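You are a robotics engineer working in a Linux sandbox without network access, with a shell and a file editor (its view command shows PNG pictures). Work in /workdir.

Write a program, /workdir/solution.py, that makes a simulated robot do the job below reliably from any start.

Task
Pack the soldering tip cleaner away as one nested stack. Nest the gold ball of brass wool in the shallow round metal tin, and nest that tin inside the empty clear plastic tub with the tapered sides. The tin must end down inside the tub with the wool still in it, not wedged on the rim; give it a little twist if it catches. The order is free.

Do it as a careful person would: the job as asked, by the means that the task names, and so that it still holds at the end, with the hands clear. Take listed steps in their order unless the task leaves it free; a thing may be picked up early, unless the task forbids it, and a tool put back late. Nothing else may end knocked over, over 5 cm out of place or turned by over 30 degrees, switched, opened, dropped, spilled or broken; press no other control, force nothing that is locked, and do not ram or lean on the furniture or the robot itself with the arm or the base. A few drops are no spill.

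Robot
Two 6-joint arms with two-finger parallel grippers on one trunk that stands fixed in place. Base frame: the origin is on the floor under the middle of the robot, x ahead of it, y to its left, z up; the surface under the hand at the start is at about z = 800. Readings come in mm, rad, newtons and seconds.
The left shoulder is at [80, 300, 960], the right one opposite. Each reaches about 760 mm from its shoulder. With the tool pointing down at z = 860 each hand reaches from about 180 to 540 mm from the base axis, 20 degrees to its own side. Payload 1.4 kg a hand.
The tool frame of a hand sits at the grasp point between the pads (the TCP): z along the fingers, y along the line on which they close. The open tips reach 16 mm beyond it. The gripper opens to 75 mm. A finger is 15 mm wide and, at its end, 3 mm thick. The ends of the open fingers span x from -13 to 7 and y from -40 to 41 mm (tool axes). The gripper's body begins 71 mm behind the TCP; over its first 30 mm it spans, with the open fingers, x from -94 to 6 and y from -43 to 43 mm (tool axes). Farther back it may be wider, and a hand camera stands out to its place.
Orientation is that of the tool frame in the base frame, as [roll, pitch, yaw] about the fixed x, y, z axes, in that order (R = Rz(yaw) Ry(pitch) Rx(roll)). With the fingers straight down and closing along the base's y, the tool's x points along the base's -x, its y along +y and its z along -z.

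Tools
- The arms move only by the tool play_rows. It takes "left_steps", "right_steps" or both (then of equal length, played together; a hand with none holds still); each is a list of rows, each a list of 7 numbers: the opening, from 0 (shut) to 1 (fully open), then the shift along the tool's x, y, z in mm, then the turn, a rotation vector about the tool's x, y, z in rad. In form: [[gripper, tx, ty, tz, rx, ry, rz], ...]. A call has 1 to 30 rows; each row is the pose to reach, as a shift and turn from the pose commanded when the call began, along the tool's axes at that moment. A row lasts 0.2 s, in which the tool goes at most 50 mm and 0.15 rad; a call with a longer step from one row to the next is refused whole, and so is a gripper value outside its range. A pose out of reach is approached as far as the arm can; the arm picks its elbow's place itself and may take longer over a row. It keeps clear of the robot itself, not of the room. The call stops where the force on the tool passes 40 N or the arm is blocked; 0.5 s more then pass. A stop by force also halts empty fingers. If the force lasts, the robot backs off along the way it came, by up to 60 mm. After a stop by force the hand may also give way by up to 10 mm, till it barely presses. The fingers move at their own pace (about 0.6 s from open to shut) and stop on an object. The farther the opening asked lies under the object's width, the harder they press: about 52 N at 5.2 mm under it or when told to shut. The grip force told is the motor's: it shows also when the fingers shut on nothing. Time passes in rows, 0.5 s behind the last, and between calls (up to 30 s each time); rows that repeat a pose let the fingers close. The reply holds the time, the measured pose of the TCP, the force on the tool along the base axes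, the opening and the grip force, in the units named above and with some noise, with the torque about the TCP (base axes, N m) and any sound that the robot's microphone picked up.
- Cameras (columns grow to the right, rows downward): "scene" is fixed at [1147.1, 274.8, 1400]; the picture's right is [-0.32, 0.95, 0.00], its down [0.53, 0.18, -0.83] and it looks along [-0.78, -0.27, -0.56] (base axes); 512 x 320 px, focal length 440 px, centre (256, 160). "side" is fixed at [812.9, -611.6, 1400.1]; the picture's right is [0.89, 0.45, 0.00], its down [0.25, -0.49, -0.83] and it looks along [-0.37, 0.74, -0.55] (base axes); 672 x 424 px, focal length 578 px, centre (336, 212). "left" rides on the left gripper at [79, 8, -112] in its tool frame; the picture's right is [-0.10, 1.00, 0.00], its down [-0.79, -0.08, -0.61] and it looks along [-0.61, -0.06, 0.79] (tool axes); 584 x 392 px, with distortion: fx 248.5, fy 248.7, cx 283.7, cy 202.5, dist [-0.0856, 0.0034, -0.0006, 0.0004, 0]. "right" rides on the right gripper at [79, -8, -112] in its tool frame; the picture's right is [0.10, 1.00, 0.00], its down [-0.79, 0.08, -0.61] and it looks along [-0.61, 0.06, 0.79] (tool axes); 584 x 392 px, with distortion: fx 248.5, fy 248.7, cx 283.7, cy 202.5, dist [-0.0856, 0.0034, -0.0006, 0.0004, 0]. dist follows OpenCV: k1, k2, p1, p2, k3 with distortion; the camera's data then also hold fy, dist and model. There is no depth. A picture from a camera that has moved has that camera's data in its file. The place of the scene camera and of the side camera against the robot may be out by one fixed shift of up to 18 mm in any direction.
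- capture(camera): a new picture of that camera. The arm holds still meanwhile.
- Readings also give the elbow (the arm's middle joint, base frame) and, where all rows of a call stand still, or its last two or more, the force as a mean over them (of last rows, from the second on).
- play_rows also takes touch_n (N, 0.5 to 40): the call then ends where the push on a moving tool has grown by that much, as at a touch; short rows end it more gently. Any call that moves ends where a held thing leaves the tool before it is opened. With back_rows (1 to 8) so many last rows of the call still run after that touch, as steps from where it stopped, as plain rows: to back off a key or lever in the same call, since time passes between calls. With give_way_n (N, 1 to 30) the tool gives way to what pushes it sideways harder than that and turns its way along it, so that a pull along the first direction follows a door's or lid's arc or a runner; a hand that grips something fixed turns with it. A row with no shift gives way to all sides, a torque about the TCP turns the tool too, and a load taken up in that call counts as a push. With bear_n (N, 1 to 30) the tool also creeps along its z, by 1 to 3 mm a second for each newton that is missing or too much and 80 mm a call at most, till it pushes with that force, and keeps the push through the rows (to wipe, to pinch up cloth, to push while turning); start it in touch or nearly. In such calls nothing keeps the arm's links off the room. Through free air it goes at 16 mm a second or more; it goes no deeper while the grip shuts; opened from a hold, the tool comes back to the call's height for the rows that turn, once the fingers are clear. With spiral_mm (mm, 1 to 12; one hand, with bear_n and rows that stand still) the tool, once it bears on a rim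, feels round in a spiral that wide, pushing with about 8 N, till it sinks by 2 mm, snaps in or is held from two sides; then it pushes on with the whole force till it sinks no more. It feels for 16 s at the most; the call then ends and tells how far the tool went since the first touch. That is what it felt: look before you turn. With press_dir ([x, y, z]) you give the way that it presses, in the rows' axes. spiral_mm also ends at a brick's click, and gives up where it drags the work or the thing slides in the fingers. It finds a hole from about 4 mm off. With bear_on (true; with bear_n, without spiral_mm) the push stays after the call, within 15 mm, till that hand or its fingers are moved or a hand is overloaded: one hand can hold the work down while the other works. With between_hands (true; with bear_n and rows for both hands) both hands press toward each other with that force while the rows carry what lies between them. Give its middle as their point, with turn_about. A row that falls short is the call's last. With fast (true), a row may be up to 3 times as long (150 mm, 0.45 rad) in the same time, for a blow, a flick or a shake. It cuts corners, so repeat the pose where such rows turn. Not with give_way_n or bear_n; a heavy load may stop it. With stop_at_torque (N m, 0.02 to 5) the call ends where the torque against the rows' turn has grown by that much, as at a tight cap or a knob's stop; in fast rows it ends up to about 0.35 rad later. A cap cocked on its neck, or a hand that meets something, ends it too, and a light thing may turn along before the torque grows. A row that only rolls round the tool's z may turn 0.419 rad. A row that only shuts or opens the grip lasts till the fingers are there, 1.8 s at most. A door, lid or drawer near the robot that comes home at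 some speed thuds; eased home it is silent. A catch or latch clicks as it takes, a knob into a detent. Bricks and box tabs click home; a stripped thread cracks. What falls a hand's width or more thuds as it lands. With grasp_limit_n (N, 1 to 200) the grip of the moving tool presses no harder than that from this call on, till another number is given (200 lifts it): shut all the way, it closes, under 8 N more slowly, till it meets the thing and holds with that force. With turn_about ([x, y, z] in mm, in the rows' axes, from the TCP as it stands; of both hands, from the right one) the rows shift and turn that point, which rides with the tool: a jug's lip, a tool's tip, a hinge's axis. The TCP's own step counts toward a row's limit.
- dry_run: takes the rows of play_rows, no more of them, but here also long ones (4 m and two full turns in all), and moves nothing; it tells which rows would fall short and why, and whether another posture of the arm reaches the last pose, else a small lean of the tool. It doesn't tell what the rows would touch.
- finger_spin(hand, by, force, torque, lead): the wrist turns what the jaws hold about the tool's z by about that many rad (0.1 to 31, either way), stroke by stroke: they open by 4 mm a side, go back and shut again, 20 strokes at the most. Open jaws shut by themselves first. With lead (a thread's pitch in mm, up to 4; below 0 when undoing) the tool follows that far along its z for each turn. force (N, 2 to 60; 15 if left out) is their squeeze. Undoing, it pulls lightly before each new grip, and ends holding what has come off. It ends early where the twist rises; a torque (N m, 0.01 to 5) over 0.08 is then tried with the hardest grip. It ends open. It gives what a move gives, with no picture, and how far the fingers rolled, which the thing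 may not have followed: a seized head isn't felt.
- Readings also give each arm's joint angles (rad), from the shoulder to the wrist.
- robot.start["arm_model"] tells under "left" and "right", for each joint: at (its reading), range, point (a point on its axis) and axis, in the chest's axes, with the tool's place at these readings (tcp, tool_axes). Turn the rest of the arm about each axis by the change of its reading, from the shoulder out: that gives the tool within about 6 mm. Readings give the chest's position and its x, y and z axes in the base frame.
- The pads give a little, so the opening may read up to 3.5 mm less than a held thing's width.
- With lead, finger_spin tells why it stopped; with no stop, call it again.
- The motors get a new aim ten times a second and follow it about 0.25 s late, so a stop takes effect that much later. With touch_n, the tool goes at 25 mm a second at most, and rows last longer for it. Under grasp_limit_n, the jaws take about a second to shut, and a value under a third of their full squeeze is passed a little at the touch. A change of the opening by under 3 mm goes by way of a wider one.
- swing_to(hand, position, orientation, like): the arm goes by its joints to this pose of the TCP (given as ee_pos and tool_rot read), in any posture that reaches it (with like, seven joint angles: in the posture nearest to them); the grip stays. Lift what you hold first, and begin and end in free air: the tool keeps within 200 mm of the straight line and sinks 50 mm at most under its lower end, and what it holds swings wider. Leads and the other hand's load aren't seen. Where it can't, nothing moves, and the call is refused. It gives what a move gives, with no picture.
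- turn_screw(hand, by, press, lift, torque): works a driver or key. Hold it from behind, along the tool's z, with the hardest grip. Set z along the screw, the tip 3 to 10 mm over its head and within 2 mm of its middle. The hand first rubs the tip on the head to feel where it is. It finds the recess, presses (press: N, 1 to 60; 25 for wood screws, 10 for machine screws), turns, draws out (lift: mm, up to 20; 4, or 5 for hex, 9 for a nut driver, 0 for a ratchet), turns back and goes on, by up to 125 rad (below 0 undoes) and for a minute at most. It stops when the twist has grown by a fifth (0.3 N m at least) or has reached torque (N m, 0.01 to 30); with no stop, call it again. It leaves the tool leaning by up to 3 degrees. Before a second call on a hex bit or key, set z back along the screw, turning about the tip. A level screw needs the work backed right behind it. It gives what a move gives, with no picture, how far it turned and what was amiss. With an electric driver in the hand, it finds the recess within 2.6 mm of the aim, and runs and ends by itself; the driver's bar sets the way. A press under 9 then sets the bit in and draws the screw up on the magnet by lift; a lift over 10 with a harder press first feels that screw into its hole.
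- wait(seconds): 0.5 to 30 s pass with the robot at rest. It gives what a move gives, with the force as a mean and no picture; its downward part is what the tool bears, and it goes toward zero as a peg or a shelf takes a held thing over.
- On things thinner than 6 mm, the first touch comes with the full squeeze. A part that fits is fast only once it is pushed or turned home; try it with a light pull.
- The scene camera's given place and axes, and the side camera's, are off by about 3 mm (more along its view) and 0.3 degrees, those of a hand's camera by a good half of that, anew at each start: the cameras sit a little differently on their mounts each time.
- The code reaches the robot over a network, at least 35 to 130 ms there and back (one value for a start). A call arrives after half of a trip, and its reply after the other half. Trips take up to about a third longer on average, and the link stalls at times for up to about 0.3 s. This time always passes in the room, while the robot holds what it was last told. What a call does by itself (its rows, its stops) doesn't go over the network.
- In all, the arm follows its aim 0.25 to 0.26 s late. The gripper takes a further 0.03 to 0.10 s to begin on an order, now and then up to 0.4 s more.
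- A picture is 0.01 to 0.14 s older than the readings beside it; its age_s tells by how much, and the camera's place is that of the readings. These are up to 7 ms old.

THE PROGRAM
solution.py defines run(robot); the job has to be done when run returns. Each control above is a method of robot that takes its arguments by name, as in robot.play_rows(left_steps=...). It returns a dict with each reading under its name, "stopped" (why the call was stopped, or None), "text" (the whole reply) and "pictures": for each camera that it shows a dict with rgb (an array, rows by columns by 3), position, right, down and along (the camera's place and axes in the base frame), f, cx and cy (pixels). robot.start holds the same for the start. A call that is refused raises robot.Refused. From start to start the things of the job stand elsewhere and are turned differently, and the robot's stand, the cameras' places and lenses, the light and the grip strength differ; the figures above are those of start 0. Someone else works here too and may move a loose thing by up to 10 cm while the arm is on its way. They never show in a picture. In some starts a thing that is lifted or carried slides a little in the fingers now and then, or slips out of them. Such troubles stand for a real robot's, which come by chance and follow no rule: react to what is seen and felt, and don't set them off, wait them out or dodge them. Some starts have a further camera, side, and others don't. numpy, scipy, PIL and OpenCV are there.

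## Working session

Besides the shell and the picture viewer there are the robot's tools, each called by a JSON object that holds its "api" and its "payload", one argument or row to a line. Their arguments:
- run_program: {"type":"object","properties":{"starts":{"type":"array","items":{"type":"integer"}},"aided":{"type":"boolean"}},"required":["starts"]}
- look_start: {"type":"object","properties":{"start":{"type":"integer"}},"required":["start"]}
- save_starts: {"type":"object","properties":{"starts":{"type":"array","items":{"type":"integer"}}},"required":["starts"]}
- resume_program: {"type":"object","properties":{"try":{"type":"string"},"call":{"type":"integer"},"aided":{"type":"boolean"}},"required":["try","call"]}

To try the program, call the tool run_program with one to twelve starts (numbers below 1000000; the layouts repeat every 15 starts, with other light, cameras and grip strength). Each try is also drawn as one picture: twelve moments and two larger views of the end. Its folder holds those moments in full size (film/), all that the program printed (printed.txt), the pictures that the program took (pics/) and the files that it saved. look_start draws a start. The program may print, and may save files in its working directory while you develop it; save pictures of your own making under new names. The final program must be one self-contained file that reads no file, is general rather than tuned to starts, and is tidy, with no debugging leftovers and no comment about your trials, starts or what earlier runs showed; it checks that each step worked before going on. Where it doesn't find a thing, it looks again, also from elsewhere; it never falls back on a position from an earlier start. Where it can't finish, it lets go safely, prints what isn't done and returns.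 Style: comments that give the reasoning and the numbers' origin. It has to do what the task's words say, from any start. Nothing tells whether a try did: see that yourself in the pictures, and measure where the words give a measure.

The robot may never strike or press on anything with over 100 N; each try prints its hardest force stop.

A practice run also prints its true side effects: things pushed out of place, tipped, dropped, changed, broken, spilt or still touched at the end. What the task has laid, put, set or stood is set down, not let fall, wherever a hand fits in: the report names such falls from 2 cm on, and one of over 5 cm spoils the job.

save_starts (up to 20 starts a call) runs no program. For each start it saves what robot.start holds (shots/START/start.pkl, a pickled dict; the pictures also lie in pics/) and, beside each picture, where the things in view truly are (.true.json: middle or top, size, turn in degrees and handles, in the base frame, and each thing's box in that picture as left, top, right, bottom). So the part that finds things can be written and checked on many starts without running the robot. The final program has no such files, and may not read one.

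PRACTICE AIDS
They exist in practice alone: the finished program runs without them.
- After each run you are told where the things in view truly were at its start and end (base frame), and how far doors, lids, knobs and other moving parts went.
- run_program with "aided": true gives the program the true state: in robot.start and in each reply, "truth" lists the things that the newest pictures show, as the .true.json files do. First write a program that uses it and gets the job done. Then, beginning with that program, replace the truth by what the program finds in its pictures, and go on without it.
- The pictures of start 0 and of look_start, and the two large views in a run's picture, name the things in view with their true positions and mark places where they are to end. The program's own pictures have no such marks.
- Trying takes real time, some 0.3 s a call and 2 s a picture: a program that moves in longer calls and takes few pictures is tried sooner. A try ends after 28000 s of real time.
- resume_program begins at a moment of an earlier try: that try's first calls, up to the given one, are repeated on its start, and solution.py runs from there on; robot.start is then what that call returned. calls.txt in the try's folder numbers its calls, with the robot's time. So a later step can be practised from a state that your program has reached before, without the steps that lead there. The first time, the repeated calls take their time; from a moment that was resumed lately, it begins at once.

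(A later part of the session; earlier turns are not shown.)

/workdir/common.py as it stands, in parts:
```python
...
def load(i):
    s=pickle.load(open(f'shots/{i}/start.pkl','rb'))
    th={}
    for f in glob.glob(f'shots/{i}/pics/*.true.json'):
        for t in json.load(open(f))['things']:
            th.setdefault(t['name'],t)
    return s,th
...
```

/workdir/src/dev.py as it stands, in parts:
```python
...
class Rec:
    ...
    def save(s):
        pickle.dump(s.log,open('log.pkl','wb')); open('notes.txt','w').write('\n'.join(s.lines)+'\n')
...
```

View /workdir/runs/056_start212/film.png

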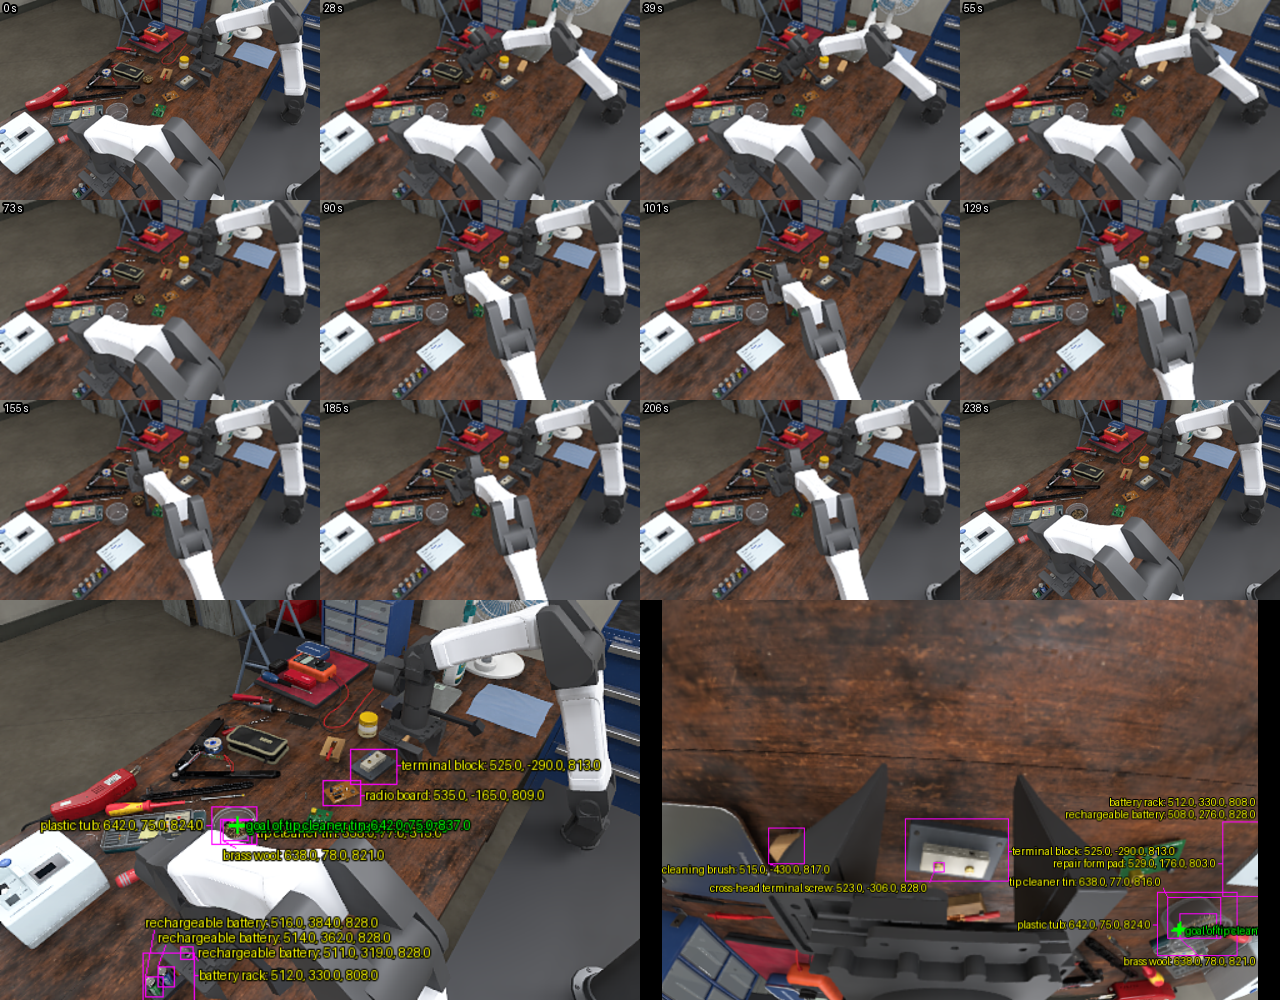

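View /workdir/runs/056_start220/film.png

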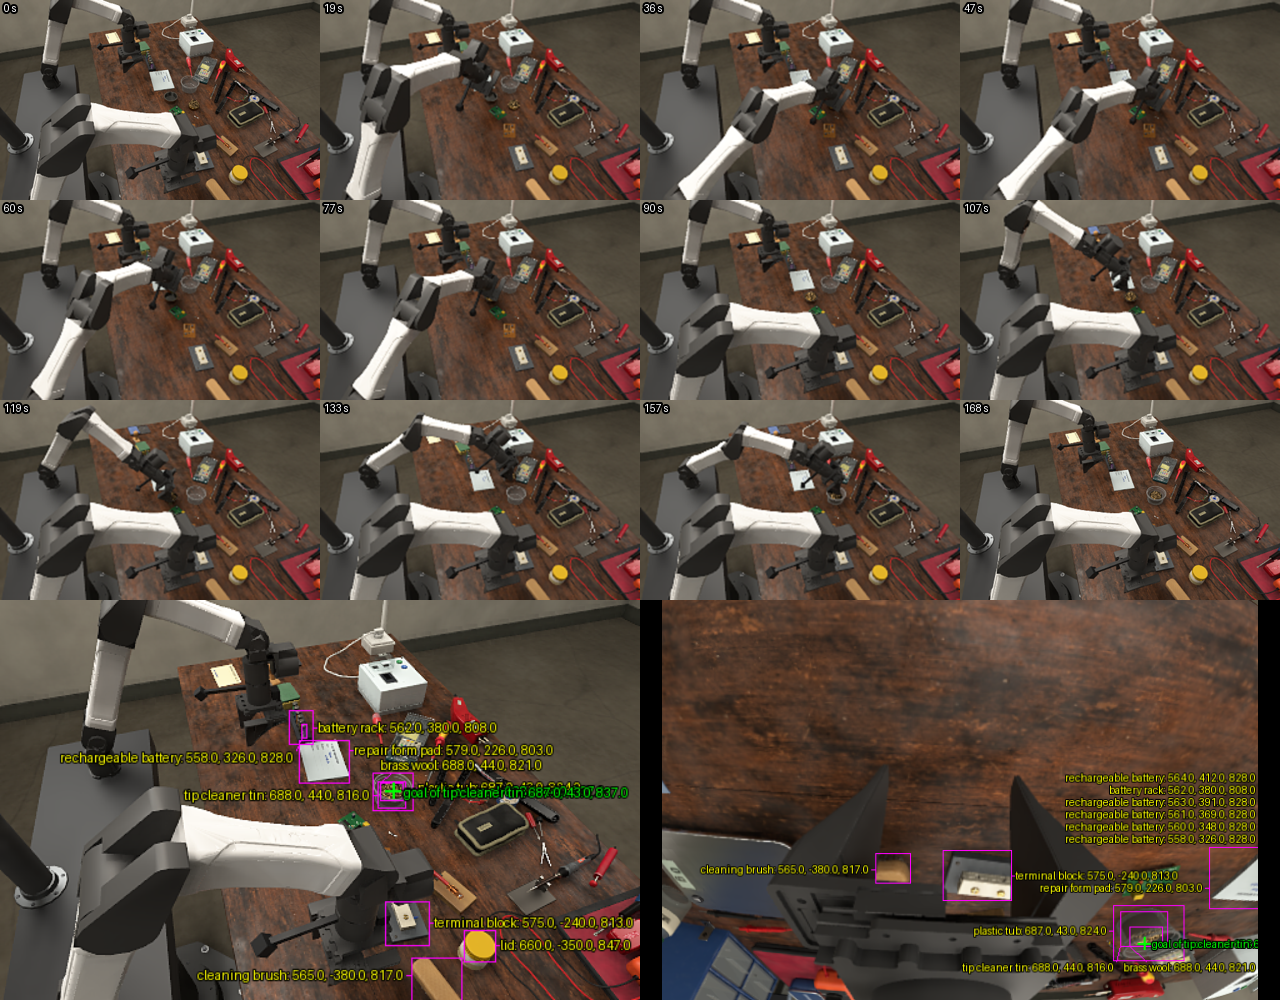

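```bash
cd /workdir && python3 - <<'E'
import json,glob
for d in sorted(glob.glob('runs/056_start*')):
    P=[(f.split('/')[-1][:-5],json.load(open(f))['position']) for f in sorted(glob.glob(d+'/pics/*.json')) if 'true' not in f and '/000_' not in f]
    surveys=sum(1 for a,b in zip(P,P[1:]) if a[1][2]>1010 and b[1][2]>1010)
    print(d[-3:],'pictures',len(P),'surveys',surveys, ''.join(n[4] for n,_ in P))
E
awk '$4=="capture"{printf "%s ", $2}' runs/056_start212/calls.txt; echo; ls runs/056_start212/pics/*.png | xargs -n1 basename | tr '\n' ' '; md5sum solution.py final_B.py
```

```text
212 pictures 52 surveys 4 rrrrrrrrrrrrrrllllllllllllllllllllllllllllllllllllll
213 pictures 28 surveys 2 rrrrllllllllllllllrrrrrrrrrr
214 pictures 28 surveys 2 rrrrllllrrrrrrrrrrllllllllll
215 pictures 28 surveys 2 rrrrllllrrrrrrrrrrllllllllll
216 pictures 28 surveys 2 rrrrrrrrrrrrrrllllllllllllll
217 pictures 28 surveys 2 rrrrllllrrrrrrrrrrllllllllll
218 pictures 28 surveys 2 rrrrllllrrrrrrrrrrllllllllll
219 pictures 28 surveys 2 rrrrllllrrrrrrrrrrllllllllll
220 pictures 31 surveys 2 rrrrrrrrrrrrrrrrlllllllllllllll
221 pictures 35 surveys 3 rrrrrrrrrrrrrrrrrrrrrllllllllllllll
222 pictures 28 surveys 2 rrrrllllrrrrrrrrrrllllllllll
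224 pictures 30 surveys 2 rrrrllllrrrrrrrrrrrrllllllllll
3.4 5.0 7.0 8.4 21.9 23.7 26.8 28.2 34.1 39.2 41.9 48.3 54.3 66.5 76.0 77.6 79.6 81.0 84.6 86.2 89.9 91.5 97.4 103.3 105.5 115.1 116.7 118.7 120.1 129.1 130.7 132.4 135.7 137.2 143.2 149.2 151.4 161.8 163.4 165.5 166.9 176.1 177.8 179.5 182.8 184.3 191.2 198.2 200.7 208.3 213.5 229.3 
000_left.png 000_right.png 000_scene.png 000_side.png 003_right.png 005_right.png 008_right.png 010_right.png 013_right.png 015_right.png 018_right.png 021_right.png 029_right.png 036_right.png 038_right.png 043_right.png 051_right.png 065_right.png 072_left.png 074_left.png 077_left.png 079_left.png 082_left.png 084_left.png 088_left.png 090_left.png 098_left.png 106_left.png 108_left.png 115_left.png 117_left.png 119_left.png 121_left.png 124_left.png 126_left.png 128_left.png 131_left.png 134_left.png 141_left.png 149_left.png 151_left.png 157_left.png 160_left.png 162_left.png 164_left.png 167_left.png 169_left.png 171_left.png 174_left.png 176_left.png 185_left.png 194_left.png 196_left.png 202_left.png 208_left.png 223_left.png a7de41df0bc4c96eebef394ede391d72  solution.py
a7de41df0bc4c96eebef394ede391d72  final_B.py
```

```bash
cd /workdir && awk '$2>102&&$2<116||$2>148&&$2<162{printf "%s:%s%s ", $1,$2,substr($4,1,1)}' runs/056_start212/calls.txt; echo; awk '$2<70{printf "%s:%s%s ", $1,$2,substr($4,1,1)}' runs/056_start221/calls.txt; echo; python3 - <<'E'
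from PIL import Image, ImageDraw
import glob
a=[f'runs/056_start212/pics/{n}_left.png' for n in ('108','115','151','157')]
b=sorted(glob.glob('runs/056_start221/pics/*_right.png'))[6:10]
o=Image.new('RGB',(438*4,294*2))
for i,f in enumerate(a+b):
    m=Image.open(f).convert('RGB').resize((438,294)); ImageDraw.Draw(m).text((4,280),f[14:17]+' '+f[-14:],fill='yellow'); o.paste(m,(438*(i%4),294*(i//4)))
o.save('/tmp/b.png')
E
```

```text
88:102.3p 89:103.3p 90:103.3c 91:105.5p 92:105.5c 93:108.4p 94:109.8p 95:111.1p 96:115.1p 97:115.1c 126:148.2p 127:149.1p 128:149.2c 129:151.4p 130:151.4c 131:154.9p 132:156.3p 133:157.6p 134:161.8p 135:161.8c 
1:1.5p 2:3.9p 3:3.9c 4:5.5p 5:5.5c 6:7.5p 7:7.6c 8:9.0p 9:9.0c 10:19.4p 11:19.4c 12:21.2p 13:21.2c 14:22.5p 15:24.3p 16:24.3c 17:25.6p 18:26.8p 19:30.0p 20:30.0c 21:31.6p 22:31.7c 23:33.6p 24:33.7c 25:35.0p 26:35.1c 27:43.8p 28:43.8c 29:46.0p 30:46.0c 31:47.3p 32:49.1p 33:49.1c 34:50.6p 35:50.7c 36:51.8p 37:52.7p 38:53.7p 39:54.6p 40:55.6p 41:56.6p 42:56.6c 43:57.7p 44:58.6p 45:59.6p 46:60.5p 47:61.5p 48:62.5p 49:62.5c 50:64.8p 51:64.8c 52:67.6p 
```

View /tmp/b.png

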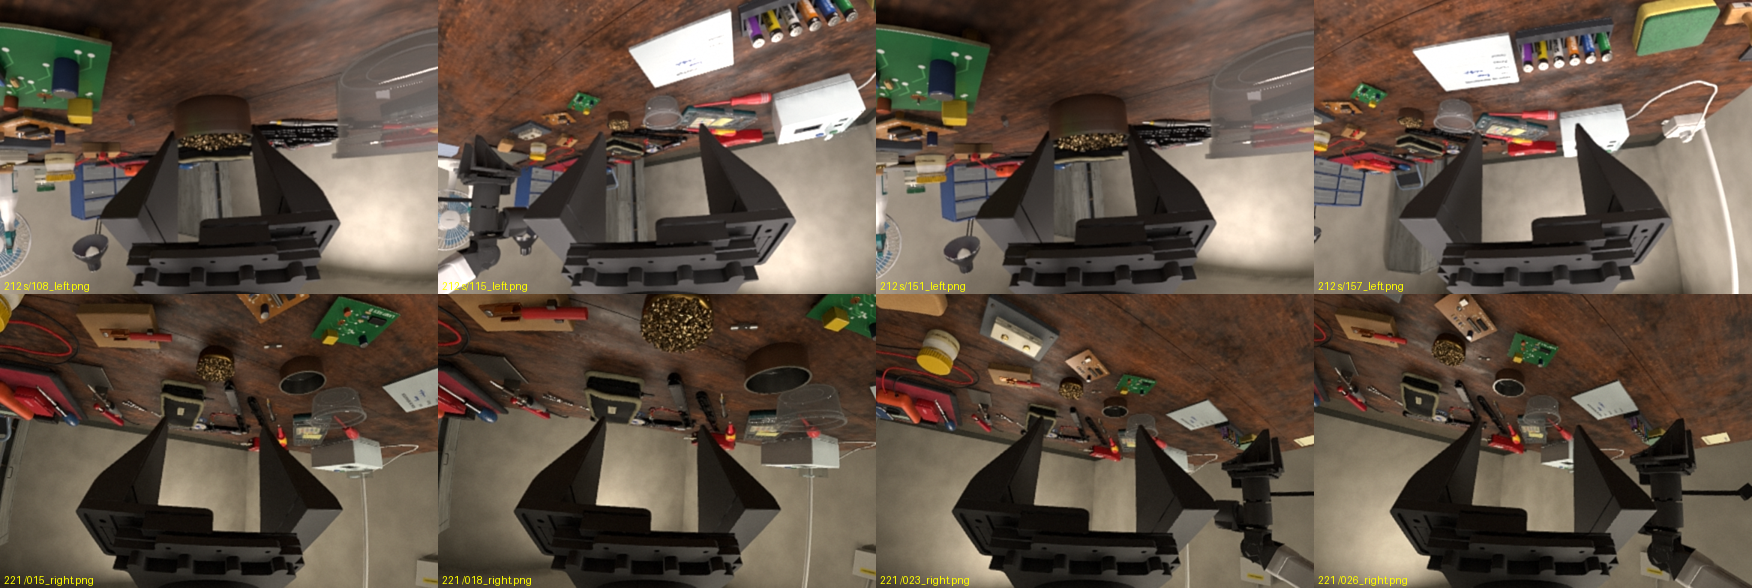

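```bash
cd /workdir && printf 'def run(robot):\n    print(robot.start["stopped"], robot.start["left_ee_pos"], robot.start["left_gripper_width"])\n' > solution.py
```

```text
(no output)
```

{"api": "resume_program", "payload": {
  "try": "056_start212",
  "call": 93
}}

```text
start 212: the program ran to its end; ended at 108 s after 0 calls; force stops 0; side effects: none; picture: runs/057_start212/film.png
truly, at the start (base frame, mm): brass wool middle [687.0, -185.0, 813.0], turned 178.0 degrees; tip cleaner tin middle [630.0, -50.0, 812.0], turned -90.0 degrees; plastic tub middle [642.0, 73.0, 824.0], turned -137.0 degrees; rechargeable battery middle [510.0, 298.0, 828.0], turned -38.0 degrees; rechargeable battery middle [508.0, 276.0, 828.0], turned -15.0 degrees; rechargeable battery middle [511.0, 319.0, 828.0], turned -61.0 degrees; rechargeable battery middle [513.0, 341.0, 828.0], turned -84.0 degrees; cross-head terminal screw middle [523.0, -306.0, 828.0], turned to 0.0 degrees (shut 0.0, open 340.0); battery rack middle [512.0, 330.0, 808.0], turned -94.0 degrees; slotted terminal screw middle [527.0, -274.0, 828.0], turned to 0.0 degrees (shut 0.0, open 340.0); rechargeable battery middle [514.0, 362.0, 828.0], turned -107.0 degrees; terminal block middle [525.0, -290.0, 813.0], turned -97.0 degrees; rechargeable battery middle [516.0, 384.0, 828.0], turned -130.0 degrees; cleaning brush middle [515.0, -430.0, 817.0], turned -78.0 degrees; repair form pad middle [529.0, 176.0, 803.0], turned -97.0 degrees; radio board middle [535.0, -165.0, 809.0], turned -114.0 degrees
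truly, at the end (base frame, mm): brass wool middle [630.0, -46.0, 817.0], turned -179.0 degrees; tip cleaner tin middle [629.0, -47.0, 812.0], turned -89.0 degrees; plastic tub middle [642.0, 73.0, 824.0], turned -137.0 degrees; lamp driver board middle [525.0, -60.0, 809.0], turned -71.0 degrees; cross-head terminal screw middle [523.0, -306.0, 828.0], turned to 0.0 degrees (shut 0.0, open 340.0); slotted terminal screw middle [527.0, -274.0, 828.0], turned to 0.0 degrees (shut 0.0, open 340.0); terminal block middle [525.0, -290.0, 813.0], turned -97.0 degrees; precision screwdriver middle [744.0, 9.0, 805.0], turned -134.0 degrees; radio board middle [535.0, -165.0, 809.0], turned -114.0 degrees; pouch zip middle [742.0, -137.0, 817.0], slid to 0.0 (shut 0.0, open 110.0); hair straightener middle [787.0, -39.0, 808.0], turned -142.0 degrees; cleaning brush middle [515.0, -430.0, 817.0], turned -78.0 degrees; heater wire middle [810.0, -80.0, 813.0]; heater wire middle [812.0, -76.0, 811.0]; stripped cable end middle [631.0, -257.0, 820.0], turned -70.0 degrees; straightener cover middle [810.0, 28.0, 809.0], turned -133.0 degrees
truly, parts that move: cross-head terminal screw turns from 0 (shut) to 340 (open) degrees: 0 at the start, 0 to 0 on the way, 0 at the end; slotted terminal screw turns from 0 (shut) to 340 (open) degrees: 0 at the start, 0 to 0 on the way, 0 at the end; pouch zip slides from 0 (shut) to 110 (open) mm: 0 at the start, 0 to 0 on the way, 0 at the end; tool pouch lid turns from 0 (shut) to 160 (open) degrees: -0 at the start, -0 to -0 on the way, -0 at the end
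stopped in row 10 (left hand): the held thing left the tool; the commanded pose is now the measured one [620.7, -43.9, 897.9] 33.8
```

{"api": "resume_program", "payload": {
  "try": "056_start212",
  "call": 131
}}

```text
start 212: the program ran to its end; ended at 154 s after 0 calls; force stops 0; side effects: wool tin is still touched; picture: runs/058_start212/film.png
truly, at the start (base frame, mm): brass wool middle [687.0, -185.0, 813.0], turned 178.0 degrees; tip cleaner tin middle [630.0, -50.0, 812.0], turned -90.0 degrees; plastic tub middle [642.0, 73.0, 824.0], turned -137.0 degrees; rechargeable battery middle [510.0, 298.0, 828.0], turned -38.0 degrees; rechargeable battery middle [508.0, 276.0, 828.0], turned -15.0 degrees; rechargeable battery middle [511.0, 319.0, 828.0], turned -61.0 degrees; rechargeable battery middle [513.0, 341.0, 828.0], turned -84.0 degrees; cross-head terminal screw middle [523.0, -306.0, 828.0], turned to 0.0 degrees (shut 0.0, open 340.0); battery rack middle [512.0, 330.0, 808.0], turned -94.0 degrees; slotted terminal screw middle [527.0, -274.0, 828.0], turned to 0.0 degrees (shut 0.0, open 340.0); rechargeable battery middle [514.0, 362.0, 828.0], turned -107.0 degrees; terminal block middle [525.0, -290.0, 813.0], turned -97.0 degrees; rechargeable battery middle [516.0, 384.0, 828.0], turned -130.0 degrees; cleaning brush middle [515.0, -430.0, 817.0], turned -78.0 degrees; repair form pad middle [529.0, 176.0, 803.0], turned -97.0 degrees; radio board middle [535.0, -165.0, 809.0], turned -114.0 degrees
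truly, at the end (base frame, mm): brass wool middle [627.0, -45.0, 874.0], turned -178.0 degrees; tip cleaner tin middle [626.0, -45.0, 869.0], turned -87.0 degrees; plastic tub middle [642.0, 73.0, 824.0], turned -137.0 degrees; sooted glass fuse middle [596.0, -108.0, 803.0], turned -55.0 degrees; lamp driver board middle [525.0, -60.0, 809.0], turned -71.0 degrees; cross-head terminal screw middle [523.0, -306.0, 828.0], turned to 0.0 degrees (shut 0.0, open 340.0); slotted terminal screw middle [527.0, -274.0, 828.0], turned to 0.0 degrees (shut 0.0, open 340.0); terminal block middle [525.0, -290.0, 813.0], turned -97.0 degrees; precision screwdriver middle [744.0, 9.0, 805.0], turned -134.0 degrees; radio board middle [535.0, -165.0, 809.0], turned -114.0 degrees; pouch zip middle [742.0, -137.0, 817.0], slid to 0.0 (shut 0.0, open 110.0); hair straightener middle [787.0, -39.0, 808.0], turned -142.0 degrees; cleaning brush middle [515.0, -430.0, 817.0], turned -78.0 degrees; heater wire middle [810.0, -80.0, 813.0]; heater wire middle [812.0, -76.0, 811.0]; stripped cable end middle [631.0, -257.0, 820.0], turned -70.0 degrees
truly, parts that move: cross-head terminal screw turns from 0 (shut) to 340 (open) degrees: 0 at the start, 0 to 0 on the way, 0 at the end; slotted terminal screw turns from 0 (shut) to 340 (open) degrees: 0 at the start, 0 to 0 on the way, 0 at the end; pouch zip slides from 0 (shut) to 110 (open) mm: 0 at the start, 0 to 0 on the way, 0 at the end
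None [619.5, -41.0, 892.0] 59.0
```

```bash
cd /workdir && cp final_B.py solution.py && md5sum solution.py runs/056_start224/solution.py && python3 -c "import solution; print(solution.run)" && tail -18 solution.py
```

```text
a7de41df0bc4c96eebef394ede391d72  solution.py
a7de41df0bc4c96eebef394ede391d72  runs/056_start224/solution.py
<function run at 0x7fec966d89a0>
        return trouble
    return None


def run(robot):
    job = Job(robot)
    for setbacks in range(ATTEMPTS):
        job.setbacks = setbacks
        trouble = attempt(robot, job.work)
        if trouble is None:
            break
        if attempt(robot, job.recover):
            attempt(robot, job.let_go)
    attempt(robot, job.let_go, job.park)
    if trouble:
        print(f"Not done: the wool, tin and tub are not one stack, as {trouble}.")
    else:
        print("The wool is in the tin, and the tin is in the tub.")
```

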